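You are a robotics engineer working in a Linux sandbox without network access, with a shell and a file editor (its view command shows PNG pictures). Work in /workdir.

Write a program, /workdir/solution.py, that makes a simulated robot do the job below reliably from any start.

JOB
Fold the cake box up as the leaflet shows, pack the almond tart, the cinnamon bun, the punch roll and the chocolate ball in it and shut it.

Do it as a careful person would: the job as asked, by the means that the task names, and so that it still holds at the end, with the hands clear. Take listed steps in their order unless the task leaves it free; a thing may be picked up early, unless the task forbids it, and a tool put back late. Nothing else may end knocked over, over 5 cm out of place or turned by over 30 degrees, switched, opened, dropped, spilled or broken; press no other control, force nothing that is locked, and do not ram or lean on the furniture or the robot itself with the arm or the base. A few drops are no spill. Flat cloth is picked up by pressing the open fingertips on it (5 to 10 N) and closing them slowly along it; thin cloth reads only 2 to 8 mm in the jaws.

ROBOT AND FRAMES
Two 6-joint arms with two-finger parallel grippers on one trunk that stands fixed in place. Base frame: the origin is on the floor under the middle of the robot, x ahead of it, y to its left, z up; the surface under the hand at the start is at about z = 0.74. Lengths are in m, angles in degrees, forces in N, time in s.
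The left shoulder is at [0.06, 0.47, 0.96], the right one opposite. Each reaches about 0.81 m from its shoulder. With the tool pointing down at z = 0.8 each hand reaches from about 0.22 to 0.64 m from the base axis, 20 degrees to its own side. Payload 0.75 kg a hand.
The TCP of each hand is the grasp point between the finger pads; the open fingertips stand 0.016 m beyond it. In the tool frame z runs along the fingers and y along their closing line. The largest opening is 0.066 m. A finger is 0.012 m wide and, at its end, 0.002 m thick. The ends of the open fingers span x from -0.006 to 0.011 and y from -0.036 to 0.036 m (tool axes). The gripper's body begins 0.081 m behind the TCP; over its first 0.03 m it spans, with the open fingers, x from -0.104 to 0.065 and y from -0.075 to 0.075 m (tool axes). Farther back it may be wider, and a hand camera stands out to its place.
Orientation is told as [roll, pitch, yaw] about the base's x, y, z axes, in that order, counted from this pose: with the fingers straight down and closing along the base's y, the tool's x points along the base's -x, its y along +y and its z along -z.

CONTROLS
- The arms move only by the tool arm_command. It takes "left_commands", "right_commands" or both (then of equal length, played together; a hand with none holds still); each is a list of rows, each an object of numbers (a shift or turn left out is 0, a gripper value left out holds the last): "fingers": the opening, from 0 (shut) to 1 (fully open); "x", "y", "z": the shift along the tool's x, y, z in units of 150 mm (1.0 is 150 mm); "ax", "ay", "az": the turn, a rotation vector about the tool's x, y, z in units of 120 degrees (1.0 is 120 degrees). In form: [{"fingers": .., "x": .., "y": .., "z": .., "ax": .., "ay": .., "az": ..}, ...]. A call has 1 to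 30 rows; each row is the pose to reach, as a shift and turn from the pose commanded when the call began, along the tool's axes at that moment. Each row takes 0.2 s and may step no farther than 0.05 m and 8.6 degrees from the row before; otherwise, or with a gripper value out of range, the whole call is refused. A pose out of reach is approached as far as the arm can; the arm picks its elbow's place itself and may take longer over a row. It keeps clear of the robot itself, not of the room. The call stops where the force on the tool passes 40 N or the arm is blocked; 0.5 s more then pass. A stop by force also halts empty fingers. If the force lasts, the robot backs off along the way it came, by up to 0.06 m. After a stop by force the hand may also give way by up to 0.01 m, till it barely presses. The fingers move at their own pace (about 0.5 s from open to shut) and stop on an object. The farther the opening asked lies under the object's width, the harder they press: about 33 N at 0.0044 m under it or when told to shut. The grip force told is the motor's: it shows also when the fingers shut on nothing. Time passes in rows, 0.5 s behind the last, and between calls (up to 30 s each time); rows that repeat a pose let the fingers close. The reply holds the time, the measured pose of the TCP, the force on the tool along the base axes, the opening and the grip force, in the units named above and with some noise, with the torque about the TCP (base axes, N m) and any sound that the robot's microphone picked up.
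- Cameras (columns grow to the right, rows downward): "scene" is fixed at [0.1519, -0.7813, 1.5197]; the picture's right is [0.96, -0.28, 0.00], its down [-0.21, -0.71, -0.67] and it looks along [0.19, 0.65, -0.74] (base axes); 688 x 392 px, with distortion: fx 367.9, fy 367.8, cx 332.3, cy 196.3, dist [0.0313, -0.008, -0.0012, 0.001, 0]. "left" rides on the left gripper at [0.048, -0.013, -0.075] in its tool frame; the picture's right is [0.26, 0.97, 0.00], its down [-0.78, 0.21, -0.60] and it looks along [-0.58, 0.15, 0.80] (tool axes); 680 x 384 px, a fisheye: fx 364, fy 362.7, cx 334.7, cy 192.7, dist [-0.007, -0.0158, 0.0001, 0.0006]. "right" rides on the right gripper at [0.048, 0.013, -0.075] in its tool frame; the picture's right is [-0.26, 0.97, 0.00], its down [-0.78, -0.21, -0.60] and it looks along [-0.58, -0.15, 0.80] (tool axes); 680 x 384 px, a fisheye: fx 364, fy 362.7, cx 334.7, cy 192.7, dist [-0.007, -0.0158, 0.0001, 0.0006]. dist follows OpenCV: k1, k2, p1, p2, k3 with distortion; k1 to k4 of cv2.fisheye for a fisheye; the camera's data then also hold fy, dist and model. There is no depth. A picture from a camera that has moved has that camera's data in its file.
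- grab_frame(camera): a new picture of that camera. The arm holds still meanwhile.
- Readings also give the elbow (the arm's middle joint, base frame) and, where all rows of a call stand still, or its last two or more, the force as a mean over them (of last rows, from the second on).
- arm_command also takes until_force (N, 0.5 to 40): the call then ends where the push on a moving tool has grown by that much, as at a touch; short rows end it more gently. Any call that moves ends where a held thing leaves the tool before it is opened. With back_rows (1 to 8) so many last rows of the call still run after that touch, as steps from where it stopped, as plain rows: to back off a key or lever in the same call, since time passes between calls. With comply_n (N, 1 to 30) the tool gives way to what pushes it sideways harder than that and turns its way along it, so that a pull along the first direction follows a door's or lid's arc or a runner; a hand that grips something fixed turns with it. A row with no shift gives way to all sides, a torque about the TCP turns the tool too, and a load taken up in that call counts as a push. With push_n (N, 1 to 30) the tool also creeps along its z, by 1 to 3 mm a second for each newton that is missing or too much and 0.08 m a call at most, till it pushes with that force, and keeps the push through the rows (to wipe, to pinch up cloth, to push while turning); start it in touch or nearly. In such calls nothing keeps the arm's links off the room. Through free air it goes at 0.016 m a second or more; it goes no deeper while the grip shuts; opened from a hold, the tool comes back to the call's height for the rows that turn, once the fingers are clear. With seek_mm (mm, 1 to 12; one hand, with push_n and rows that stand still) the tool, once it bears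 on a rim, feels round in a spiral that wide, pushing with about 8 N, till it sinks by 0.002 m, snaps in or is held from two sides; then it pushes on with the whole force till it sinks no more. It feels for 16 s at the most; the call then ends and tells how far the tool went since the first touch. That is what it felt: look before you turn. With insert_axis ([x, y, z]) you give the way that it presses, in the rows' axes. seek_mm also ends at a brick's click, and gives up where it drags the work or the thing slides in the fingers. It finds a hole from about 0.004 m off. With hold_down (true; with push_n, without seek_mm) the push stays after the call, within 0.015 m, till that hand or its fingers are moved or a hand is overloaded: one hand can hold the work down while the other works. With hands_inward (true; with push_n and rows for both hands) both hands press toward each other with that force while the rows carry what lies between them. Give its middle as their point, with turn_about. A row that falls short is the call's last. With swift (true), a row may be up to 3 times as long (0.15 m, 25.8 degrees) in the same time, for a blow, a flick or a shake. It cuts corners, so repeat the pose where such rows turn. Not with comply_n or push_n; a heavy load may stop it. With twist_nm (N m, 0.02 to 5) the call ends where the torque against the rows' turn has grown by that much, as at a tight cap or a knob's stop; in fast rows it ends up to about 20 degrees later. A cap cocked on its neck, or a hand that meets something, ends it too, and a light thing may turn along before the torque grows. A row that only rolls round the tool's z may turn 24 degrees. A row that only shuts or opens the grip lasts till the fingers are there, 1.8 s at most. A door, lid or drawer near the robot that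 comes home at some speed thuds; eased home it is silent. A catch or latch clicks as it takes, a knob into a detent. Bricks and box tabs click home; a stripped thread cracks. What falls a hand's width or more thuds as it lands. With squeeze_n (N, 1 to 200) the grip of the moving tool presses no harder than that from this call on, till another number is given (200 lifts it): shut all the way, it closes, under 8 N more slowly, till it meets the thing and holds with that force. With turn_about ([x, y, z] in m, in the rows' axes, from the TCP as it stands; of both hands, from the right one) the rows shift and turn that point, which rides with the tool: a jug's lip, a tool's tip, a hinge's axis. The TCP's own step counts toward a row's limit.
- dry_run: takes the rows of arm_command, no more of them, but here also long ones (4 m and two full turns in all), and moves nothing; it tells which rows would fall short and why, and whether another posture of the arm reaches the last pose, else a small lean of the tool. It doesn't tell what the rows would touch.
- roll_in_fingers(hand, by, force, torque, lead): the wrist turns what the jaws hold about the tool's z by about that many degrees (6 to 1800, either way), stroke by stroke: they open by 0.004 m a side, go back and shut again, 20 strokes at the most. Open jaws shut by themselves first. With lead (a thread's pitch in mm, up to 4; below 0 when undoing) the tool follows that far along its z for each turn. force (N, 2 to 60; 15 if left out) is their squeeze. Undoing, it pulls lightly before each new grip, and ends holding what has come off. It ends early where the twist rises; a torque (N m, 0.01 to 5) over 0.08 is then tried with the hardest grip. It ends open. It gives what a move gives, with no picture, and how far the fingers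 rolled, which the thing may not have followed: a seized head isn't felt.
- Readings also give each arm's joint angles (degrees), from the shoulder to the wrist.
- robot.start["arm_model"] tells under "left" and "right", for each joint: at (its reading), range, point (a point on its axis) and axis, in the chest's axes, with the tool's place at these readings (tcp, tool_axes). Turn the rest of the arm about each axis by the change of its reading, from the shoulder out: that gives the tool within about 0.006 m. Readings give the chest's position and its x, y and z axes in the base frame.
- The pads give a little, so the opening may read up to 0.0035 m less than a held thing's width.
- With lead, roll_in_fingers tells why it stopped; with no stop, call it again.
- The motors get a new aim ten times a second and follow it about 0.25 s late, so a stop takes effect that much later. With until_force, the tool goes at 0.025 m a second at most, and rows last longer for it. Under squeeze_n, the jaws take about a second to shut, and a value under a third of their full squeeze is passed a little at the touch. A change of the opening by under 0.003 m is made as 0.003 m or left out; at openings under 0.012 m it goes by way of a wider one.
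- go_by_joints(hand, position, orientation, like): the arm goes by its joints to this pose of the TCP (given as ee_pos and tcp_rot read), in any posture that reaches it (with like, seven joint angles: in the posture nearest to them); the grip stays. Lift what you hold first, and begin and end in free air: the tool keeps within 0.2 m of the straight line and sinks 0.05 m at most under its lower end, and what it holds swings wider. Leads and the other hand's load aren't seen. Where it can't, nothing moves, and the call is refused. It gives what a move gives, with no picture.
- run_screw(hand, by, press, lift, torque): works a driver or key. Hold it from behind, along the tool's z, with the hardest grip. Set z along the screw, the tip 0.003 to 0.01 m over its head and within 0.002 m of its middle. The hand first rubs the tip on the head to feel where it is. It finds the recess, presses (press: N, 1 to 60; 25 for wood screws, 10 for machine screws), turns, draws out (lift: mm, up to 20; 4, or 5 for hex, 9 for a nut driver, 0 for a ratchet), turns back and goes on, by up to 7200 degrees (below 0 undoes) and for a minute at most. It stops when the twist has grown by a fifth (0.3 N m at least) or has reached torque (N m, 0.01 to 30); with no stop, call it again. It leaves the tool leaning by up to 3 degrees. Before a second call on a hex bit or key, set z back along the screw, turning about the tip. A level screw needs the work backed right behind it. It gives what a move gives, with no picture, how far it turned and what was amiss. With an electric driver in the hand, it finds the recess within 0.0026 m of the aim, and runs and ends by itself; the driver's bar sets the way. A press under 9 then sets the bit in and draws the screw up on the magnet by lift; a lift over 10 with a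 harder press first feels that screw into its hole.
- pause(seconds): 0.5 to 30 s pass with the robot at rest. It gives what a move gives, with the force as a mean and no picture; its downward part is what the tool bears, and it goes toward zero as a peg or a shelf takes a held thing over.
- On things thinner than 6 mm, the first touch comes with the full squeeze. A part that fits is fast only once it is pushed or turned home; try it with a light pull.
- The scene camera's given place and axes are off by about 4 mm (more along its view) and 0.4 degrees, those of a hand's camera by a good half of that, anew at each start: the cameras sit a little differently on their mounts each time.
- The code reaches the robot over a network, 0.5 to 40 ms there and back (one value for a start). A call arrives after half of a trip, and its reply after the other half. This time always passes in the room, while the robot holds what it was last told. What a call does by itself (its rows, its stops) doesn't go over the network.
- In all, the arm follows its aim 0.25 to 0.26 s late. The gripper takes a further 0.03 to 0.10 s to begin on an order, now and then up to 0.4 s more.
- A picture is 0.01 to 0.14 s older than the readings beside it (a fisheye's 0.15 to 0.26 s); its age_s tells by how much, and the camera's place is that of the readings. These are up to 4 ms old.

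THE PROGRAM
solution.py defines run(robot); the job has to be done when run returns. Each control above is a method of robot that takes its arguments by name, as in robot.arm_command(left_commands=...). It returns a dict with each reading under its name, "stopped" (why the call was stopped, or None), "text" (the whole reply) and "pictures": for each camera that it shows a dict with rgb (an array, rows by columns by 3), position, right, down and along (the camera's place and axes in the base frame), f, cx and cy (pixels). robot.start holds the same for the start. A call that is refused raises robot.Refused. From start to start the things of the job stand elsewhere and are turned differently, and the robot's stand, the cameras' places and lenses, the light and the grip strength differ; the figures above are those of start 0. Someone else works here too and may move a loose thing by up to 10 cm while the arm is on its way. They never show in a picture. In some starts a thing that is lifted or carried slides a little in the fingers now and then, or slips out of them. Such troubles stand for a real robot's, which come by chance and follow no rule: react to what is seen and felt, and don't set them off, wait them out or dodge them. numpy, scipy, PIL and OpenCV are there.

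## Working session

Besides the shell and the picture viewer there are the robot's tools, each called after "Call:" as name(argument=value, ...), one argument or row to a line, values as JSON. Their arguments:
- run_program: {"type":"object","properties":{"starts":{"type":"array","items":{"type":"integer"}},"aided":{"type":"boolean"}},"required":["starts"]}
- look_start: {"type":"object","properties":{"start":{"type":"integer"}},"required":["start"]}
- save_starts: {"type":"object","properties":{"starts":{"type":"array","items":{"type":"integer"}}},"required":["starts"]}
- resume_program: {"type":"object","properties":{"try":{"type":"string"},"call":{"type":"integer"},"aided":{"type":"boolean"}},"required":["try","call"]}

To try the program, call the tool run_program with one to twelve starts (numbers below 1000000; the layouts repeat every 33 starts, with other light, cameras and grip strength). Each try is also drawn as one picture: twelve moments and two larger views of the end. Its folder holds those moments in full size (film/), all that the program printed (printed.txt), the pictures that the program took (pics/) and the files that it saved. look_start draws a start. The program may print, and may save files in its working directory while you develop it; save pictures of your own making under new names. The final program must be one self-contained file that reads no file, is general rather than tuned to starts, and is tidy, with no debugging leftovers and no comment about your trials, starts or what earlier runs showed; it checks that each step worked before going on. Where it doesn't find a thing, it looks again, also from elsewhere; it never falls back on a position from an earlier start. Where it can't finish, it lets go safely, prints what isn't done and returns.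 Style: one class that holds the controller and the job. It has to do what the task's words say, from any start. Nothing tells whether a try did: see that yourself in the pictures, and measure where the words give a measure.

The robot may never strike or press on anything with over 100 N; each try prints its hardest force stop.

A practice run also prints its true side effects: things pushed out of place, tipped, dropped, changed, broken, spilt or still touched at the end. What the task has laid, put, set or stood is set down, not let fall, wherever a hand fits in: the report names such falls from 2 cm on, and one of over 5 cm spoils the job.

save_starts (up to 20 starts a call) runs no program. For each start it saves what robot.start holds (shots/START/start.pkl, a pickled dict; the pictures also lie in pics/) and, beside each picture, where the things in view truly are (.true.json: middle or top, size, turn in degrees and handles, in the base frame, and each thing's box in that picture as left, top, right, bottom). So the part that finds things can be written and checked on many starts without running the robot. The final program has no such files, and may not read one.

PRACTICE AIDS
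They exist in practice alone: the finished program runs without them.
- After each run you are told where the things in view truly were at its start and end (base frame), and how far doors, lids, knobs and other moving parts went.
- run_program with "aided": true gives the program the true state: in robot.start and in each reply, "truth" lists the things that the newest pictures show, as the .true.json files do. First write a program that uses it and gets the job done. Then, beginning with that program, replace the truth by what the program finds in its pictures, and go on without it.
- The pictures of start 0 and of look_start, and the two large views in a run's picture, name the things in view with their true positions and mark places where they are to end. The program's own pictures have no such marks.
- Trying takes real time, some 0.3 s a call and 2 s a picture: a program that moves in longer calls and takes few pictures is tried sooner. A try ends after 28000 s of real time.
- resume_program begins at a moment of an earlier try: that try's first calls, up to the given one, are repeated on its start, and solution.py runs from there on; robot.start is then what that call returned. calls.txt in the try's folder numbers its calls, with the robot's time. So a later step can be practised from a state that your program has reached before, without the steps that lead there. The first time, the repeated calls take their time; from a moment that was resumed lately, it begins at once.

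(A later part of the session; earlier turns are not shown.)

Call:
resume_program(
  try="008_start12",
  call=30,
  aided=true,
)

```text
start 12: the program ran to its end; ended at 55 s after 24 calls; force stops 0; side effects: none; picture: runs/009_start12/film.png
truly, at the start (base frame, m): cake box middle [0.43, -0.204, 0.741], turned 166.0 degrees; almond tart middle [0.461, 0.078, 0.752], turned -9.0 degrees; cake box inside top [0.43, -0.205, 0.742], turned 166.0 degrees; cinnamon bun middle [0.375, 0.073, 0.753], turned 63.0 degrees; punch roll middle [0.327, 0.167, 0.752], turned -82.0 degrees; chocolate ball middle [0.531, 0.148, 0.756], turned -118.0 degrees; cake box right side middle [0.324, -0.177, 0.741], turned to -0.0 degrees (shut 90.0, open 0.0); cake box front wall middle [0.457, -0.094, 0.741], turned to -0.0 degrees (shut 90.0, open 0.0); cake box right front ear middle [0.351, -0.067, 0.741], turned to -0.0 degrees (shut 90.0, open 0.0); cake box back wall middle [0.403, -0.314, 0.741], turned to -0.0 degrees (shut 90.0, open 0.0); cake box right back ear middle [0.297, -0.287, 0.741], turned to 0.0 degrees (shut 90.0, open 0.0); cake box wall top middle [0.464, -0.066, 0.741], turned to -0.0 degrees (shut 90.0, open 0.0); cake box left side middle [0.536, -0.23, 0.741], turned to -0.0 degrees (shut 90.0, open 0.0); cake box inner wall middle [0.471, -0.039, 0.741], turned to -0.0 degrees (shut 90.0, open 0.0); cake box left front ear middle [0.563, -0.119, 0.741], turned to -0.0 degrees (shut 90.0, open 0.0); cake box left back ear middle [0.509, -0.339, 0.741], turned to 0.0 degrees (shut 90.0, open 0.0)
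truly, at the end (base frame, m): cake box middle [0.432, -0.204, 0.741], turned 166.0 degrees; almond tart middle [0.461, 0.078, 0.752], turned -9.0 degrees; cake box inside top [0.432, -0.205, 0.742], turned 166.0 degrees; cinnamon bun middle [0.375, 0.073, 0.753], turned 63.0 degrees; punch roll middle [0.327, 0.167, 0.752], turned -82.0 degrees; chocolate ball middle [0.531, 0.148, 0.756], turned -118.0 degrees; cake box right side middle [0.326, -0.178, 0.742], turned to 1.3 degrees (shut 90.0, open 0.0); cake box right front ear middle [0.354, -0.067, 0.742], turned to 0.0 degrees (shut 90.0, open 0.0); cake box right back ear middle [0.299, -0.287, 0.742], turned to 0.0 degrees (shut 90.0, open 0.0); cake box front wall middle [0.46, -0.094, 0.741], turned to 0.1 degrees (shut 90.0, open 0.0); cake box back wall middle [0.405, -0.314, 0.741], turned to -0.0 degrees (shut 90.0, open 0.0); cake box wall top middle [0.467, -0.067, 0.741], turned to -0.0 degrees (shut 90.0, open 0.0); cake box inner wall middle [0.473, -0.04, 0.741], turned to -0.0 degrees (shut 90.0, open 0.0); cake box left side middle [0.539, -0.231, 0.741], turned to 0.0 degrees (shut 90.0, open 0.0); cake box left front ear middle [0.566, -0.12, 0.741], turned to 0.0 degrees (shut 90.0, open 0.0); cake box left back ear middle [0.511, -0.34, 0.741], turned to 0.1 degrees (shut 90.0, open 0.0)
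truly, parts that move: cake box right side turns from 90 (shut) to 0 (open) degrees: -0 at the start, -0 to 1.3 on the way, 1.3 at the end; cake box front wall turns from 90 (shut) to 0 (open) degrees: -0 at the start, -0 to 0.1 on the way, 0.1 at the end; cake box right front ear turns from 90 (shut) to 0 (open) degrees: -0 at the start, -0 to -0 on the way, 0 at the end; cake box back wall turns from 90 (shut) to 0 (open) degrees: -0 at the start, -0 to -0 on the way, -0 at the end; cake box right back ear turns from 90 (shut) to 0 (open) degrees: 0 at the start, 0 to 0 on the way, 0 at the end; cake box wall top turns from 90 (shut) to 0 (open) degrees: -0 at the start, -0 to -0 on the way, -0 at the end; cake box left side turns from 90 (shut) to 0 (open) degrees: -0 at the start, -0 to -0 on the way, 0 at the end; cake box inner wall turns from 90 (shut) to 0 (open) degrees: -0 at the start, -0 to -0 on the way, -0 at the end
[31] near: tips [138.8  -0.    7.2] [72.8  0.3  9.6] op 66.0 F [2.3, -0.1, 3.4] g 0.1 | box [ 430. -204.  741.] 166.0 0 {} 
[32] down: tips [137.9  -1.    1.4] [72.  -0.8  3.9] op 65.9 F [-4.7, -7.5, 9.8] g 0.0 | box [ 430. -204.  741.] 166.0 0 {} 
[33] squeeze: tips [137.1  -1.2   1.4] [76.6 -2.2  3.6] op 60.5 F [-6.8, -4.2, 11.0] g 1.5 | box [ 430. -204.  741.] 166.0 0 {} 
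[36] roll 2: tips [132.7  -3.2   5.4] [75.7 -3.7  3.3] op 57.0 F [-7.0, -3.4, 12.4] g 0.1 | box [ 432. -203.  741.] 166.0 0 {'side+': 1.3} 
[37] roll 6: tips [132.6  -3.1   9.4] [75.8 -3.5  3.4] op 57.1 F [-7.3, -4.3, 7.9] g 0.1 | box [ 432. -203.  741.] 166.0 0 {'side+': 1.3} 
[40] roll 12: tips [131.7  -3.1  15.3] [75.8 -3.6  3.4] op 57.1 F [-7.0, -2.8, 7.7] g 0.0 | box [ 432. -203.  741.] 166.0 0 {'side+': 1.3} 
[41] roll 20: tips [129.6  -2.7  23.1] [75.8 -3.2  3.8] op 57.2 F [-6.1, -2.9, 5.8] g 0.1 | box [ 432. -203.  741.] 166.0 0 {'side+': 1.3} 
[44] roll 30: tips [124.5  -2.7  32.6] [75.3 -3.2  4. ] op 56.9 F [-6.8, -3.6, 7.6] g 0.1 | box [ 432. -203.  741.] 166.0 0 {'side+': 1.3} 
[45] roll 45: tips [113.5  -2.5  42.4] [76.  -3.2  4.4] op 53.4 F [-7.6, -2.7, 6.5] g 0.0 | box [ 432. -203.  741.] 166.0 0 {'side+': 1.3} 
[49] open: tips [119.6  -3.   51. ] [73.1 -3.3  4.4] op 65.8 F [7.8, 4.9, -2.7] g 0.1 | box [ 432. -204.  741.] 166.0 0 {'side+': 1.3} 
[52] later: tips [119.7  -2.9  51. ] [73.2 -3.2  4.4] op 65.8 F [7.4, 5.0, -2.3] g 0.2 | box [ 432. -204.  741.] 166.0 0 {'side+': 1.3} 
[53] up: tips [120.3  -0.3 108.2] [73.6 -0.4 61.6] op 66.0 F [2.1, 0.8, -4.3] g 0.1 | box [ 432. -204.  741.] 166.0 0 {'side+': 1.3}
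```

```bash
cd /workdir; ls; cat core.py
```

```text
__pycache__
cal.pkl
cal1.py
cal2.py
cal3.py
core.py
dev.py
fing.py
fing2.py
fing3.py
fing4.py
kin.py
lib.py
mont.py
mosaic.py
pics
plat.py
rect.py
runs
shots
show.py
solution.py
start0
tab.py
tab2.py
v
vis0.py
import cv2
import numpy as np
from scipy.ndimage import map_coordinates
from scipy.spatial.transform import Rotation

# Lengths are in millimetres and angles in degrees, except in calls to the robot.
TABLE = 740.0
HANDS = ('left', 'right')
SIDE = {'right': 1, 'left': -1}
DOWN = np.diag([-1.0, 1.0, -1.0])
EX, EY, EZ = np.eye(3)

# The arm: upper arm (forward, up), forearm, wrist to TCP.
UPPER, FORE, HAND = np.array([59.6, 0.0, 300.0]), 300.0, 199.7
TIP = np.array([3.7, 0.0, 16.0])
# Silhouette lines of the finger nearer to the hand camera and of the farther one.
FINGER_LINES = np.array([
    [[[9, 4.4, 14], [14, 18.1, -14]], [[7, -0.2, 16], [1.5, -0.25, 16]], [[-1.45, 0, 14], [-3.95, 0, -14]]],
    [[[9, 5.6, 14], [14, 20.5, -14]], [[7, -0.25, 16], [1.5, -0.25, 16]], [[-1.15, 0, 14], [-7.0, 0, -14]]]])


def mirrored(half):
    return half + [(-x, y) for x, y in half[::-1]]


def blank():
    """The panels of the box: name -> (parent, point on the crease, crease axis, outline), lying flat.

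    The origin is the middle of the floor; y runs towards the lid and x towards the right side.
    """
    panels = {
        'floor': (None, (0, 0), (1, 0), mirrored([(83.5, -87.1), (83.5, 87.1)])),
        'front': ('floor', (0, -87.1), (-1, 0), mirrored([(84.3, -139.2), (84.3, -87.1)])),
        'top': ('front', (0, -139.2), (-1, 0), mirrored([(81.3, -143.9), (82.5, -139.2)])),
        'inner': ('top', (0, -143.9), (-1, 0), mirrored(
            [(29.5, -194.5), (30.5, -196.2), (62, -196.2), (63, -194.5), (78.5, -194.5), (81.3, -143.9)])),
        'back': ('floor', (0, 87.1), (1, 0), mirrored([(83, 87.1), (83, 139.3)])),
        'lid': ('back', (0, 139.3), (1, 0), mirrored([(80.3, 139.3), (80.3, 307)])),
        'flap': ('lid', (0, 307), (1, 0), mirrored([(75, 307), (64, 352.4)])),
    }
    for s, tag in ((1, '+'), (-1, '-')):
        for name, parent, point, axis, outline in (
                ('side', 'floor', (83.5, 0), (0, -s), [(83.5, -84.7), (135.6, -84.7), (135.6, 84.7), (83.5, 84.7)]),
                ('ear', 'side' + tag, (110, -84.7), (-1, 0),
                 [(86, -144.4), (124.5, -144.4), (134.5, -126), (134.5, -84.7), (86, -84.7)]),
                ('heel', 'side' + tag, (110, 84.7), (1, 0),
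                 [(86.3, 84.7), (134.5, 84.7), (134.5, 122.5), (124.3, 142), (86.3, 142)]),
                ('wing', 'lid', (80.3, 222), (0, -s),
                 [(80.3, 143.8), (88, 146.5), (96, 152), (110.3, 168), (124.3, 192), (124.3, 284.6), (80.3, 302)])):
            panels[name + tag] = (parent, (s * point[0], point[1]), axis, [(s * x, y) for x, y in outline][::s])
    return panels


PANELS = blank()
NAMES = list(PANELS)
SLOTS = [[(s * 28, -84), (s * 28, -80.3), (s * 64.5, -80.3), (s * 64.5, -84)][::s] for s in (1, -1)]

# Layout of the estimated state: for each arm its joint offsets, base shift and camera mount;
# the scene camera's mount; the box's place (x, y, yaw) and its creases; the error of one picture.
ARM = {'left': 0, 'right': 15}
SCENE, BOX, SHOT, SIZE = 30, 36, 52, 58
CREASE = {name: BOX + 2 + i for i, name in enumerate(NAMES) if i}


def turn(axis, angle=None):
    """Rotation matrix about a unit axis, or of a rotation vector."""
    axis = np.asarray(axis, float)
    return cv2.Rodrigues(np.radians(axis if angle is None else axis * angle))[0]


def turn_vector(R):
    return Rotation.from_matrix(R).as_rotvec(degrees=True)


def unit(v):
    v = np.asarray(v, float)
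    return v / (np.linalg.norm(v, axis=-1, keepdims=True) + 1e-12)


def wrap(angle):
    return (angle + 180) % 360 - 180


def chain(hand, q):
    """TCP, tool axes and the (point, axis) of each joint at joint angles q."""
    s = SIDE[hand]
    shoulder = np.array([60.0, -470.0 * s, 960.0])
    A = turn(EZ, s * q[0])
    elbow = shoulder + A @ turn(EY, q[1]) @ UPPER
    F = A @ turn(EY, q[1] + q[2])
    wrist = elbow + FORE * F[:, 2]
    G = F @ turn(EZ, s * q[3])
    R = G @ turn(EY, q[4]) @ turn(EZ, s * q[5])
    joints = [(shoulder, s * EZ), (shoulder, A[:, 1]), (elbow, A[:, 1]),
              (wrist, s * F[:, 2]), (wrist, G[:, 1]), (wrist, s * R[:, 2])]
    return wrist + HAND * R[:, 2], R, joints


def solve(hand, p, R, like=None):
    """Joint angles of a tool pose, in the wrist posture nearest to `like`; None out of reach."""
    s = SIDE[hand]
    w = p - HAND * R[:, 2] - [60.0, -470.0 * s, 960.0]
    d, upper = np.linalg.norm(w), np.linalg.norm(UPPER)
    if not 60 < d < upper + FORE:
        return None
    heading, slope = np.degrees([np.arctan2(w[1], w[0]), np.arctan2(np.hypot(w[0], w[1]), w[2])])
    lift = slope - np.degrees(np.arccos((upper ** 2 + d * d - FORE ** 2) / (2 * upper * d))
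                              + np.arctan2(UPPER[0], UPPER[2]))
    fore = slope + np.degrees(np.arccos((FORE ** 2 + d * d - upper ** 2) / (2 * FORE * d)))
    M = (turn(EZ, heading) @ turn(EY, fore)).T @ R
    bend, roll = np.degrees([np.arccos(np.clip(M[2, 2], -1, 1)), np.arctan2(M[1, 2], M[0, 2])])
    if like is not None and abs(wrap(s * roll - like[3])) > 90:
        bend, roll = -bend, wrap(roll + 180)
    N = (turn(EZ, roll) @ turn(EY, bend)).T @ M
    return np.array([s * heading, lift, fore - lift, s * roll, bend, s * np.degrees(np.arctan2(N[1, 0], N[0, 0]))])


def servo_error(hand, q):
    """How far each joint sags past its command, and how far it trails it through friction."""
    _, R, joints = chain(hand, q)
    shoulder, elbow, wrist = joints[0][0], joints[2][0], joints[3][0]
    masses = [(shoulder + 0.65 * (elbow - shoulder), 0.9, 1), (elbow + 0.6 * (wrist - elbow), 0.85, 2),
              (wrist + R @ [-8, 0, 90], 0.75, 5)]
    load = np.array([sum(0.00981 * m * (a[1] * (c[0] - o[0]) - a[0] * (c[1] - o[1])) for c, m, k in masses if k >= j)
                     for j, (o, a) in enumerate(joints)])
    return load * [0, 0.152, 0.145, 0.85, 0.8, 0], np.array([0.24, 0.3 + 0.055 * abs(load[1]), 0.46, 0.15, 0.1, 0.38])


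def project(lens, position, axes, points):
    """Pixels of points for a camera at `position` whose `axes` are its right, down and along."""
    x, y, z = np.moveaxis((points - position) @ axes, -1, 0)
    k = lens['dist']
    if lens['model'] == 'fisheye':
        r = np.hypot(x, y) + 1e-9
        t = np.arctan2(r, z)
        scale = t * np.polyval([k[3], k[2], k[1], k[0], 1], t * t) / r
        u, v, unseen = x * scale, y * scale, t > 1.35
    else:
        x, y = x / np.maximum(z, 1), y / np.maximum(z, 1)
        r = x * x + y * y
        scale = np.polyval([k[4], k[1], k[0], 1], r)
        u = x * scale + 2 * k[2] * x * y + k[3] * (r + 2 * x * x)
        v = y * scale + 2 * k[3] * x * y + k[2] * (r + 2 * y * y)
        unseen = r > 2.5
    pixels = np.stack([u * lens['f'] + lens['cx'], v * lens['fy'] + lens['cy']], -1)
    pixels[unseen] = -1000
    return pixels


def panel_frames(x):
    """For each panel the rotation and shift that take its flat coordinates to the base frame."""
    frames = {'floor': (turn(EZ, x[BOX + 2]), np.array([x[BOX], x[BOX + 1], TABLE + 1]))}
    for name in NAMES[1:]:
        parent, point, axis, _ = PANELS[name]
        R, t = frames[parent]
        folded = R @ turn([*axis, 0], x[CREASE[name]])
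        frames[name] = folded, t + (R - folded) @ [*point, 0]
    return frames


def inside(outline, points):
    a = np.asarray(outline, float)
    b = np.roll(a, -1, 0)
    x, y = points[:, :1], points[:, 1:2]
    spans = (a[:, 1] > y) != (b[:, 1] > y)
    return (spans & (x < a[:, 0] + (y - a[:, 1]) * (b[:, 0] - a[:, 0]) / (b[:, 1] - a[:, 1] + 1e-9))).sum(1) % 2 == 1


def first_hit(frames, origin, points):
    """Distance along the rays from origin through the points to the nearest card, and that panel's index."""
    rays = unit(points - origin)
    depth, which = np.full(len(rays), np.inf), np.full(len(rays), -1)
    for i, name in enumerate(NAMES):
        R, t = frames[name]
        o, d = (origin - t) @ R, rays @ R
        s = -o[2] / np.where(abs(d[:, 2]) < 1e-9, 1e-9, d[:, 2])
        at = o[:2] + s[:, None] * d[:, :2]
        hit = (s > 0) & (s < depth) & inside(PANELS[name][3], at)
        if not i:
            hit &= ~inside(SLOTS[0], at) & ~inside(SLOTS[1], at)
        depth[hit], which[hit] = s[hit], i
    return depth, which


def edge_samples(step=5.0):
    """Points along all panel edges: panel index, flat place, direction and inward normal."""
    index, place, along = [], [], []
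    for i, outline in list(enumerate(p[3] for p in PANELS.values())) + [(0, s) for s in SLOTS]:
        corners = np.array(outline, float)
        for a, b in zip(corners, np.roll(corners, -1, 0)):
            length = np.linalg.norm(b - a)
            count = int((length - 3) / step)
            for k in range(count):
                index.append(i)
                place.append([*(a + unit(b - a) * (1.5 + (length - 3) * (k + 0.5) / count)), 0])
                along.append([*unit(b - a), 0])
    return np.array(index), np.array(place), np.array(along), np.cross(EZ, along)


EDGE_PANEL, EDGE_PLACE, EDGE_ALONG, EDGE_INWARD = edge_samples()


class Core:
    def __init__(self, robot):
        self.robot = robot
        self.reading = robot.start
        self.x = np.zeros(SIZE)
        arm = [1, 0.7, 0.7, 3, 3, 4, 6, 6, 4, 0.9, 0.9, 3.4, 0.25, 0.25, 0.25]
        self.P = np.diag(np.square(arm * 2 + [4, 4, 10, 0.5, 0.5, 0.5] + [15, 15, 3] + [0.01] * 13 + [1] * 6))
        self.aim = {}
        self.way = {hand: np.zeros(6) for hand in HANDS}
        self.goal = {}
        self.calls = 0

    # ---- where the hands and cameras truly are

    def joints(self, hand):
        r = self.reading
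        R = Rotation.from_euler('xyz', r[hand + '_tcp_rot'], degrees=True).as_matrix() @ DOWN
        told = np.delete(r[hand + '_joint angles'], 2)
        q = solve(hand, 1000 * np.array(r[hand + '_ee_pos']), R, told)
        return told if q is None or abs(q - told).max() > 0.5 else q

    def tool(self, hand, q=None, x=None):
        x = (self.x if x is None else x)[ARM[hand]:]
        p, R, _ = chain(hand, (self.joints(hand) if q is None else q) + x[:6])
        return p + x[6:9], R

    def joints_for(self, hand, p, R, like=None):
        x = self.x[ARM[hand]:]
        q = solve(hand, p - x[6:9], R, like)
        return None if q is None else q - x[:6]

    def opening(self, hand):
        return 1000 * self.reading[hand + '_opening']

    @staticmethod
    def mount(hand, x):
        """Place and axes of a hand's camera in its tool frame."""
        s, x = SIDE[hand], x[ARM[hand]:]
        axes = np.array([[-0.2560 * s, -0.7757, -0.5768], [0.9667, -0.2054 * s, -0.1527 * s], [0, -0.5967, 0.8025]])
        return np.array([48, 12.45 * s, -74.6]) + axes @ x[9:12], axes @ turn(x[12:15])

    def camera(self, shot, x=None):
        x = self.x if x is None else x
        if shot['name'] == 'scene':
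            axes = np.c_[shot['right'], shot['down'], shot['along']]
            return 1000 * np.array(shot['position']) + axes @ x[SCENE:SCENE + 3], axes @ turn(x[SCENE + 3:SCENE + 6])
        p, R = self.tool(shot['name'], shot['joints'], x)
        place, axes = self.mount(shot['name'], x)
        return p + R @ place + x[SHOT:SHOT + 3], turn(x[SHOT + 3:SHOT + 6]) @ R @ axes

    def call(self, control, **arguments):
        self.calls += 1
        reply = getattr(self.robot, control)(**arguments)
        if 'time' in reply:
            self.reading = reply
        self.reply = reply
        return reply

    def photo(self, name):
        if name != 'scene':
            self.call('pause', seconds=0.5)
        shot = dict(self.call('grab_frame', camera=name)['pictures'][name], name=name)
        if name != 'scene':
            shot['joints'], shot['opening'] = self.joints(name), self.opening(name)
        self.x[SHOT:] = 0
        self.P[SHOT:], self.P[:, SHOT:] = 0, 0
        self.P[SHOT:, SHOT:] = np.diag(np.square([0.5] * 3 + [0.12] * 3))
        return shot

    # ---- fitting the model to pictures

    def fit(self, shot, find_edges, rounds=7):
        """Updates the state from the edges in one picture; returns the share of them that agree.

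        find_edges(x, spread) gives a function from a state to pixels, and for each of those the pixel found in
        the picture, the edge's normal there and whether it was found.
        """
        x, P = self.x.copy(), self.P.copy()
        information = np.linalg.inv(self.P)
        for k in range(rounds):
            spread = P + self.P * 0.3 ** k
            pixels, normal, search = find_edges(x)
            if len(normal) < 8:
                return 0.0
            here = pixels(x)
            J = np.zeros((len(here), SIZE))
            for i in self.free(shot):
                J[:, i] = ((pixels(x + 0.01 * np.eye(SIZE)[i]) - here) * normal).sum(1) / 0.01
            sigma = np.sqrt(np.einsum('ij,jk,ik->i', J, spread, J))
            offset, found = search(here, np.clip(2.5 * sigma + 2.5, 3, 45))
            step = np.zeros(SIZE)
            for scale in (1, 0.5, 0.25, 0.25):
                noise = np.hypot(0.7, scale * sigma)
                weight = found / (1 + ((offset - J @ step) / noise) ** 2) / (4 * noise ** 2)
                P = np.linalg.inv(information + J.T @ (J * weight[:, None]))
                step = P @ (J.T @ (weight * offset) - information @ (x - self.x))
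            x = x + step
        self.x, self.P = x, (P + P.T) / 2
        self.debug = here, normal, offset, found
        return float(np.mean(abs(offset - J @ step)[found] < 1.5)) if found.any() else 0.0

    @staticmethod
    def free(shot):
        own = range(SCENE, BOX) if shot['name'] == 'scene' else \
            [*range(ARM[shot['name']], ARM[shot['name']] + 15), *range(SHOT, SIZE)]
        return [*own, *range(BOX, SHOT)]

    @staticmethod
    def profiles(image, pixels, normal, reach=48, outside=0.0):
        steps = np.arange(-reach, reach + 0.1, 0.5)
        at = pixels[:, None] + normal[:, None] * steps[:, None]
        return steps, map_coordinates(image, [at[..., 1], at[..., 0]], order=1, cval=outside)

    @staticmethod
    def best_step(steps, score, width, least):
        """The strongest peak of each row of scores within the width, preferring near ones."""
        peak = (score[:, 1:-1] >= score[:, :-2]) & (score[:, 1:-1] > score[:, 2:]) & (score[:, :-2] > 0) & (score[:, 2:] > 0)
        near = np.clip(1 - 0.5 * (steps[1:-1] / width[:, None]) ** 2, 0, 1) * (abs(steps[1:-1]) <= width[:, None])
        rated = np.where(peak & (score[:, 1:-1] > least), np.minimum(score[:, 1:-1], 6 * least) * near + 0.01 * score[:, 1:-1] * (near > 0), 0)
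        k, i = rated.argmax(1) + 1, np.arange(len(score))
        a, b, c = score[i, k - 1], score[i, k], score[i, k + 1]
        return steps[k] + np.clip(0.25 * (a - c) / np.minimum(a - 2 * b + c, -1e-9), -0.5, 0.5), rated.max(1) > 0

    def fit_fingers(self, shot):
        hand = shot['name']
        points, along, core = [], [], []
        for s, lines in zip((SIDE[hand], -SIDE[hand]), FINGER_LINES):
            pad = np.array([0, s * shot['opening'] / 2, 0])
            for a, b in lines * [1, s, 1]:
                for t in np.linspace(0, 1, 10 if abs(a[2] - b[2]) else 5):
                    points.append(pad + a + t * (b - a))
                    along.append(unit(b - a))
                    core.append(pad + [4, 0.5 * s, 0])
        points, along, core = np.array(points), np.array(along), np.array(core)
        grey = cv2.GaussianBlur(shot['rgb'].astype(np.float32).mean(2), (0, 0), 0.7)

        def find_edges(x):
            def pixels(state, at=points):
                return project(shot, *self.mount(hand, state), at)
            normal = unit(pixels(x, points + 0.1 * along) - pixels(x)) @ [[0, -1], [1, 0]]
            normal *= -np.sign(((pixels(x, core) - pixels(x)) * normal).sum(1))[:, None]

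            def search(here, width):
                steps, values = self.profiles(grey, here, normal)
                rise = (values[:, 4:] - values[:, :-4]) * (values[:, :-4] < 0.6 * values[:, 4:])
                return self.best_step(steps[2:-2], rise, width, 20)
            return pixels, normal, search
        return self.fit(shot, find_edges)

    def fit_box(self, shot, inner_edges=True):
        rgb = cv2.GaussianBlur(shot['rgb'].astype(np.float32), (0, 0), 0.8)
        tint = np.log((rgb[..., 0] + 8) / (rgb[..., 2] + 8))
        blue, light = np.log(rgb[..., 2] + 8), np.log(rgb.mean(2) + 8)
        bright = rgb.max(2)
        dark = cv2.dilate((bright < 0.27 * np.percentile(bright, 90)).astype(np.float32), np.ones((5, 5)))
        height, width_ = bright.shape

        def find_edges(x):
            frames = panel_frames(x)
            eye, axes = self.camera(shot, x)
            R = np.array([frames[n][0] for n in NAMES])[EDGE_PANEL]
            shift = np.array([frames[n][1] for n in NAMES])[EDGE_PANEL]
            points = np.einsum('nij,nj->ni', R, EDGE_PLACE) + shift
            along, inward = np.einsum('nij,nj->ni', R, EDGE_ALONG), np.einsum('nij,nj->ni', R, EDGE_INWARD)
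            ray, distance = unit(points - eye), np.linalg.norm(points - eye, axis=1)
            across = unit(np.cross(ray, along))
            facing = (across * inward).sum(1)
            across *= np.sign(facing)[:, None]
            # The silhouette is the edge of whichever face of the card lies farther out.
            place = EDGE_PLACE - 0.8 * np.sign((across * R[:, :, 2]).sum(1))[:, None] * EZ
            gap = across * (distance * 1.6 / shot['f'])[:, None]
            depth_in, own = first_hit(frames, eye, points + gap)
            depth_out, behind = first_hit(frames, eye, points - gap)
            far_out = first_hit(frames, eye, points - 2.2 * gap)[1]
            uv = project(shot, eye, axes, points)
            seen = (own == EDGE_PANEL) & (abs(facing) > 0.1) & (uv > 3).all(1) & (uv < [width_ - 4, height - 4]).all(1)
            outline = (behind < 0) & (far_out < 0)
            normals = np.array([frames[n][0][:, 2] for n in NAMES])
            bent = abs((normals[behind] * R[:, :, 2]).sum(1)) < 0.85
            overlap = (behind >= 0) & (far_out == behind) & (depth_out > distance + 8) & bent
            use = seen & (outline | (overlap & inner_edges))
            panel, place, outline = EDGE_PANEL[use], place[use], outline[use]
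            normal = unit(project(shot, eye, axes, points[use] + 0.1 * along[use]) - uv[use]) @ [[0, -1], [1, 0]]
            normal *= np.sign(((project(shot, eye, axes, (points + gap)[use]) - uv[use]) * normal).sum(1))[:, None]

            def pixels(state):
                moved = panel_frames(state)
                turned = np.array([moved[n][0] for n in NAMES])[panel]
                at = np.einsum('nij,nj->ni', turned, place) + np.array([moved[n][1] for n in NAMES])[panel]
                return project(shot, *self.camera(shot, state), at)

            def search(here, width):
                def rise(image):
                    values = self.profiles(image, here, normal)[1]
                    return values[:, 6:] - values[:, :-6]
                steps, hidden = self.profiles(dark, here, normal, outside=1.0)
                score = np.where(outline[:, None], np.minimum(rise(tint), -2 * rise(blue)),
                                 abs(rise(light)) * (abs(rise(tint)) < 0.2))
                score[(hidden[:, 6:] > 0) | (hidden[:, :-6] > 0)] = 0
                self.debug_kind = outline
                return self.best_step(steps[3:-3], score, width, 0.08)
            return pixels, normal, search
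        return self.fit(shot, find_edges)

    def loosen(self, shift=0.0, yaw=0.0, **creases):
        for i, sigma in [(BOX, shift), (BOX + 1, shift), (BOX + 2, yaw)]:
            self.P[i, i] += sigma ** 2

    def expect(self, name, angle, sigma):
        i = CREASE[name]
        self.x[i] = angle
        self.P[i], self.P[:, i] = 0, 0
        self.P[i, i] = sigma ** 2

    # ---- moving

    def jump(self, hand, q):
        """Goes by the joints to these angles, which also fixes the pose commanded."""
        way = np.sign(q - self.joints(hand))
        sag, friction = servo_error(hand, q)
        aim = q - sag + friction * way
        p, R, _ = chain(hand, aim)
        position, orientation = np.round(p / 1000, 5), Rotation.from_matrix(R @ DOWN).as_euler('xyz', degrees=True)
        self.call('go_by_joints', hand=hand, position=position.tolist(), orientation=orientation.tolist(),
                  like=np.insert(q, 2, 0).tolist())
        self.aim[hand], self.way[hand], self.goal[hand] = aim, way, q

    def send(self, plans, **options):
        """Plays rows of (joint aims, opening in mm or None) for one or both hands."""
        count = max(map(len, plans.values()))
        for first in range(0, count, 30):
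            commands = {}
            for hand, plan in plans.items():
                p0, R0, _ = chain(hand, self.aim[hand])
                rows = []
                for k in range(first, min(first + 30, count)):
                    aim, opening = plan[min(k, len(plan) - 1)]
                    p, R, _ = chain(hand, aim)
                    row = dict(zip(('x', 'y', 'z', 'ax', 'ay', 'az'),
                                   [*((p - p0) @ R0 / 150).tolist(), *(turn_vector(R0.T @ R) / 120).tolist()]))
                    if opening is not None:
                        row['fingers'] = float(np.clip(opening / 66, 0, 1))
                    rows.append(row)
                commands[hand + '_commands'] = rows
                self.aim[hand] = aim
            if self.call('arm_command', **commands, **options)['stopped']:
                return False
        return True

    def plan(self, hand, poses, speed=25.0, spin=6.5):
        """Rows that take the tool through (TCP, axes, opening) poses, making up for sag and friction."""
        q, rows = self.goal[hand], []
        p0, R0 = self.tool(hand, q)
        way, before = self.way[hand], None
        for p, R, opening in poses:
            twist = turn_vector(R @ R0.T)
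            count = int(max(1, np.ceil(np.linalg.norm(p - p0) / speed), np.ceil(np.linalg.norm(twist) / spin)))
            for t in np.arange(1, count + 1) / count:
                new = self.joints_for(hand, p0 + t * (p - p0), turn(twist * t) @ R0, q)
                if new is None:
                    raise ValueError(f'out of reach {p}')
                way = np.where(abs(new - q) > 0.02, np.sign(new - q), way)
                q = new
                sag, friction = servo_error(hand, q)
                rows.append((q - sag + friction * way,
                             opening if before is None or opening is None else before + t * (opening - before)))
            p0, R0, before = p, R, opening
        self.goal[hand], self.way[hand] = q, way
        return rows

    def move(self, hand, poses, speed=25.0, spin=6.5, wait=0, **options):
        rows = self.plan(hand, poses, speed, spin)
        return self.send({hand: rows + rows[-1:] * wait}, **options)

    def trim(self, hand, tolerance=0.7, tries=4):
        """Nudges the joints until the tool has come to its goal."""
        goal = self.goal[hand]
        friction = servo_error(hand, goal)[1]
        for _ in range(tries):
            error = goal - self.joints(hand)
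            off = abs(error) * [9, 9, 6, 3.5, 3.5, 1] > 0.6 * tolerance
            if not off.any():
                break
            way = np.where(off, np.sign(error), self.way[hand])
            aim = self.aim[hand] + off * error + 0.8 * friction * (way - self.way[hand])
            self.way[hand] = way
            self.send({hand: [(aim, None)] * 2})
```

```bash
cd /workdir; cat dev.py; cat solution.py; cat mont.py; ls runs; ls runs/009_start12 runs/009_start12/pics
```

```text
from core import *
import pickle,os,glob
from mont import mont
np.set_printoptions(precision=1,suppress=True,linewidth=220)
TN={'front':'front wall','top':'wall top','inner':'inner wall','back':'back wall','lid':'lid','flap':'lid flap','side+':'right side','side-':'left side','ear+':'right front ear','ear-':'left front ear','heel+':'right back ear','heel-':'left back ear','wing+':'right lid wing','wing-':'left lid wing'}
class Dev(Core):
    def T(s): return {t['name']:t for t in s.reply.get('truth',[])} if hasattr(s,'reply') else {t['name']:t for t in s.reading.get('truth',[])}
    def true_state(s):
        T=s.T();ang={k:T['cake box '+v]['now'] for k,v in TN.items() if 'cake box '+v in T}
        b=T.get('cake box')
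        return (None if b is None else (np.array(b['centre'])*1000,b['yaw'],b['tilt'])),ang
    def show(s,tag,hand='right'):
        b,a=s.true_state();p,R=s.tool(hand);F=panel_frames(s.x)['floor'];op=s.opening(hand)
        tips=[(p+R@(TIP+[0,k*op/2,0])-F[1])@F[0]+[0,0,1] for k in (1,-1)]
        r=s.reading
        print(f'[{s.calls}] {tag}: tips',*tips,'op',round(op,1),'F',r[hand+'_contact_force'],'g',r[hand+'_gripper_force'],'| box',*(b or ()),{k:v for k,v in a.items() if abs(v)>0.5},r['stopped'] or '',*[l for l in r['text'].split('\n') if 'sound' in l or 'hear' in l])
    def sync(s,angles=True):
        b,a=s.true_state()
        for k,v in a.items(): s.expect(k,v,1)
    def draw(s,shot,tag):
        im=(255*(shot['rgb'][...,::-1]/255.)**0.8).astype(np.uint8);im=cv2.resize(im,None,fx=2,fy=2,interpolation=cv2.INTER_CUBIC)
        here,n,off,found=s.debug
        for u,v,o,f in zip(here,n,off,found):
            cv2.circle(im,tuple(np.int32(u*2+.5)),2,(0,200,0) if f and abs(o)<1.5 else (0,0,255) if f else (255,0,0),-1)
        cv2.imwrite(f'fit_{s.calls:04d}_{tag}.png',im)
    def B(s,p):
        R,t=panel_frames(s.x)['floor'];return t-EZ+R@np.array(p,float)
    def V(s,v): return panel_frames(s.x)['floor'][0]@np.array(v,float)
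    def axes(s,z,y):
        z=unit(s.V(z));y=s.V(y);y=unit(y-z*(y@z));return np.c_[np.cross(y,z),y,z]
    def save(s,tag):
        d={k:v for k,v in s.__dict__.items() if k not in('robot',)};pickle.dump(d,open(f'state_{tag}.pkl','wb'));print('checkpoint',tag,s.calls)
    def load(s,run,tag):
        d=pickle.load(open(glob.glob(f'/workdir/runs/{run:03d}_*/state_{tag}.pkl')[0],'rb'));s.__dict__.update(d)
    def start(s,hands=('right',)):
        b,_=s.true_state();s.x[BOX:BOX+3]=[b[0][0],b[0][1],b[1]];s.P[BOX:BOX+3,BOX:BOX+3]=np.diag([.3,.3,.2])**2
        for h in HANDS: s.jump(h,solve(h,np.array([300,-400*SIDE[h],1000.]),DOWN))
        sh=s.photo('scene');print('scene',s.fit_box(sh));s.draw(sh,'scene')
        for h in hands:
            for k,(Y,z,yaw,tilt) in enumerate([(40,200,0,(0,10)),(-30,130,-50,(15,0)),(-80,110,50,(-15,-10)),(60,150,100,(0,-20)),(-100,120,-95,(0,0)),(0,120,0,(10,25))] if h=='right' else [(-100,180,0,(-15,0)),(-120,130,50,(-25,0)),(-90,110,-50,(-30,-10)),(-130,150,-90,(-10,0))]):
                R=turn([tilt[0],tilt[1],0])@turn(EZ,yaw)@DOWN;q=s.joints_for(h,s.B([10,Y,z]),R)
                if q is None or q[1]>66 or abs(q[5])>170: print('skip',k);continue
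                s.jump(h,q);sh=s.photo(h)
                if k<2: a=s.fit_fingers(sh)
                print(h,k,round(a,2),round(s.fit_box(sh),2),s.x[ARM[h]:ARM[h]+15]);s.draw(sh,h)
            if len(hands)>1: s.jump(h,solve(h,np.array([300,-400*SIDE[h],1000.]),DOWN))
import sys;sys.path.insert(0,'/workdir')
from dev import *
def run(robot):
    s=Dev(robot);s.load(8,'low');h='right'
    R=s.tool(h,s.goal[h])[1];sg=np.sign(R[:,1]@s.V([1,0,0]))
    def pose(X,z,roll,op):
        Rr=turn(s.V([0,-1,0]),roll)@R
        return s.B([X,0,z])-Rr@(TIP+[0,-sg*op/2,0]),Rr,op
    s.move(h,[pose(73,8,-2,66)]);s.show('near')
    s.move(h,[pose(73,0,-2,66)],wait=1);s.show('down')
    s.move(h,[pose(73,0,-2,61)],wait=3,squeeze_n=4);s.show('squeeze');s.photo(h)
    for a in (2,6,12,20,30,45):
        # edge of the flap seen from the inner tip
        d=10.5;al=np.radians(a);op=d*np.cos(al)+np.sqrt(52**2-(d*np.sin(al))**2)
        s.move(h,[pose(73,0,a,op-4)],spin=3,wait=1);s.show(f'roll {a}')
        if a in(6,20,45): s.photo(h)
    s.photo('scene')
    s.move(h,[pose(73,0,45,66)],wait=3);s.show('open');s.photo(h)
    s.call('pause',seconds=3);s.show('later')
    s.move(h,[pose(73,60,45,66)],wait=3);s.show('up');s.photo('scene')
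import cv2,glob,sys,numpy as np,os
def mont(ims,cols,out,scale=1):
    ims=[cv2.resize(i,None,fx=scale,fy=scale,interpolation=cv2.INTER_AREA if scale<1 else cv2.INTER_CUBIC) for i in ims]
    H=max(i.shape[0] for i in ims);W=max(i.shape[1] for i in ims)
    ims=[cv2.copyMakeBorder(i,0,H-i.shape[0],0,W-i.shape[1],0) for i in ims]
    while len(ims)%cols: ims.append(ims[0]*0)
    cv2.imwrite(out,np.vstack([np.hstack(ims[i:i+cols]) for i in range(0,len(ims),cols)]))
if __name__=='__main__':
    run=glob.glob(f'runs/{int(sys.argv[1]):03d}_*')[0]; pat=sys.argv[2] if len(sys.argv)>2 else ''
    f=[x for x in sorted(glob.glob(f'{run}/pics/*{pat}*.png')) if '/000_' not in x]
    if len(sys.argv)>5: f=eval('f['+sys.argv[5]+']')
    ims=[]
    for x in f:
        i=cv2.imread(x); i=(255*(i/255.)**0.75).astype(np.uint8); cv2.putText(i,os.path.basename(x)[:-4],(5,20),0,0.7,(0,255,0),2); ims.append(i)
    mont(ims,int(sys.argv[3]) if len(sys.argv)>3 else 3,'v/a.png',float(sys.argv[4]) if len(sys.argv)>4 else 1)
003_start4
004_start31
005_start3
006_start12
007_start13
007_start8
008_start12
009_start12
runs/009_start12:
calls.txt
film
film.png
pics
printed.txt
solution.py

runs/009_start12/pics:
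036_scene.json
036_scene.png
041_right.json
041_right.png
046_right.json
046_right.png
051_right.json
051_right.png
055_right.json
055_right.png
056_scene.json
056_scene.png
059_right.json
059_right.png
063_scene.json
063_scene.png
```

```bash
cd /workdir; cat runs/009_start12/printed.txt; python3 mont.py 9 right 3 0.8; ls start0/pics shots/12; cat shots/12/*scene*.true.json | head -150
```

```text
[31] near: tips [138.8  -0.    7.2] [72.8  0.3  9.6] op 66.0 F [2.3, -0.1, 3.4] g 0.1 | box [ 430. -204.  741.] 166.0 0 {} 
[32] down: tips [137.9  -1.    1.4] [72.  -0.8  3.9] op 65.9 F [-4.7, -7.5, 9.8] g 0.0 | box [ 430. -204.  741.] 166.0 0 {} 
[33] squeeze: tips [137.1  -1.2   1.4] [76.6 -2.2  3.6] op 60.5 F [-6.8, -4.2, 11.0] g 1.5 | box [ 430. -204.  741.] 166.0 0 {} 
[36] roll 2: tips [132.7  -3.2   5.4] [75.7 -3.7  3.3] op 57.0 F [-7.0, -3.4, 12.4] g 0.1 | box [ 432. -203.  741.] 166.0 0 {'side+': 1.3} 
[37] roll 6: tips [132.6  -3.1   9.4] [75.8 -3.5  3.4] op 57.1 F [-7.3, -4.3, 7.9] g 0.1 | box [ 432. -203.  741.] 166.0 0 {'side+': 1.3} 
[40] roll 12: tips [131.7  -3.1  15.3] [75.8 -3.6  3.4] op 57.1 F [-7.0, -2.8, 7.7] g 0.0 | box [ 432. -203.  741.] 166.0 0 {'side+': 1.3} 
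[41] roll 20: tips [129.6  -2.7  23.1] [75.8 -3.2  3.8] op 57.2 F [-6.1, -2.9, 5.8] g 0.1 | box [ 432. -203.  741.] 166.0 0 {'side+': 1.3} 
[44] roll 30: tips [124.5  -2.7  32.6] [75.3 -3.2  4. ] op 56.9 F [-6.8, -3.6, 7.6] g 0.1 | box [ 432. -203.  741.] 166.0 0 {'side+': 1.3} 
[45] roll 45: tips [113.5  -2.5  42.4] [76.  -3.2  4.4] op 53.4 F [-7.6, -2.7, 6.5] g 0.0 | box [ 432. -203.  741.] 166.0 0 {'side+': 1.3} 
[49] open: tips [119.6  -3.   51. ] [73.1 -3.3  4.4] op 65.8 F [7.8, 4.9, -2.7] g 0.1 | box [ 432. -204.  741.] 166.0 0 {'side+': 1.3} 
[52] later: tips [119.7  -2.9  51. ] [73.2 -3.2  4.4] op 65.8 F [7.4, 5.0, -2.3] g 0.2 | box [ 432. -204.  741.] 166.0 0 {'side+': 1.3} 
[53] up: tips [120.3  -0.3 108.2] [73.6 -0.4 61.6] op 66.0 F [2.1, 0.8, -4.3] g 0.1 | box [ 432. -204.  741.] 166.0 0 {'side+': 1.3} 
shots/12:
pics
start.pkl

start0/pics:
000_left.json
000_left.png
000_right.json
000_right.png
000_scene.json
000_scene.pngcat: 'shots/12/*scene*.true.json': No such file or directory
```

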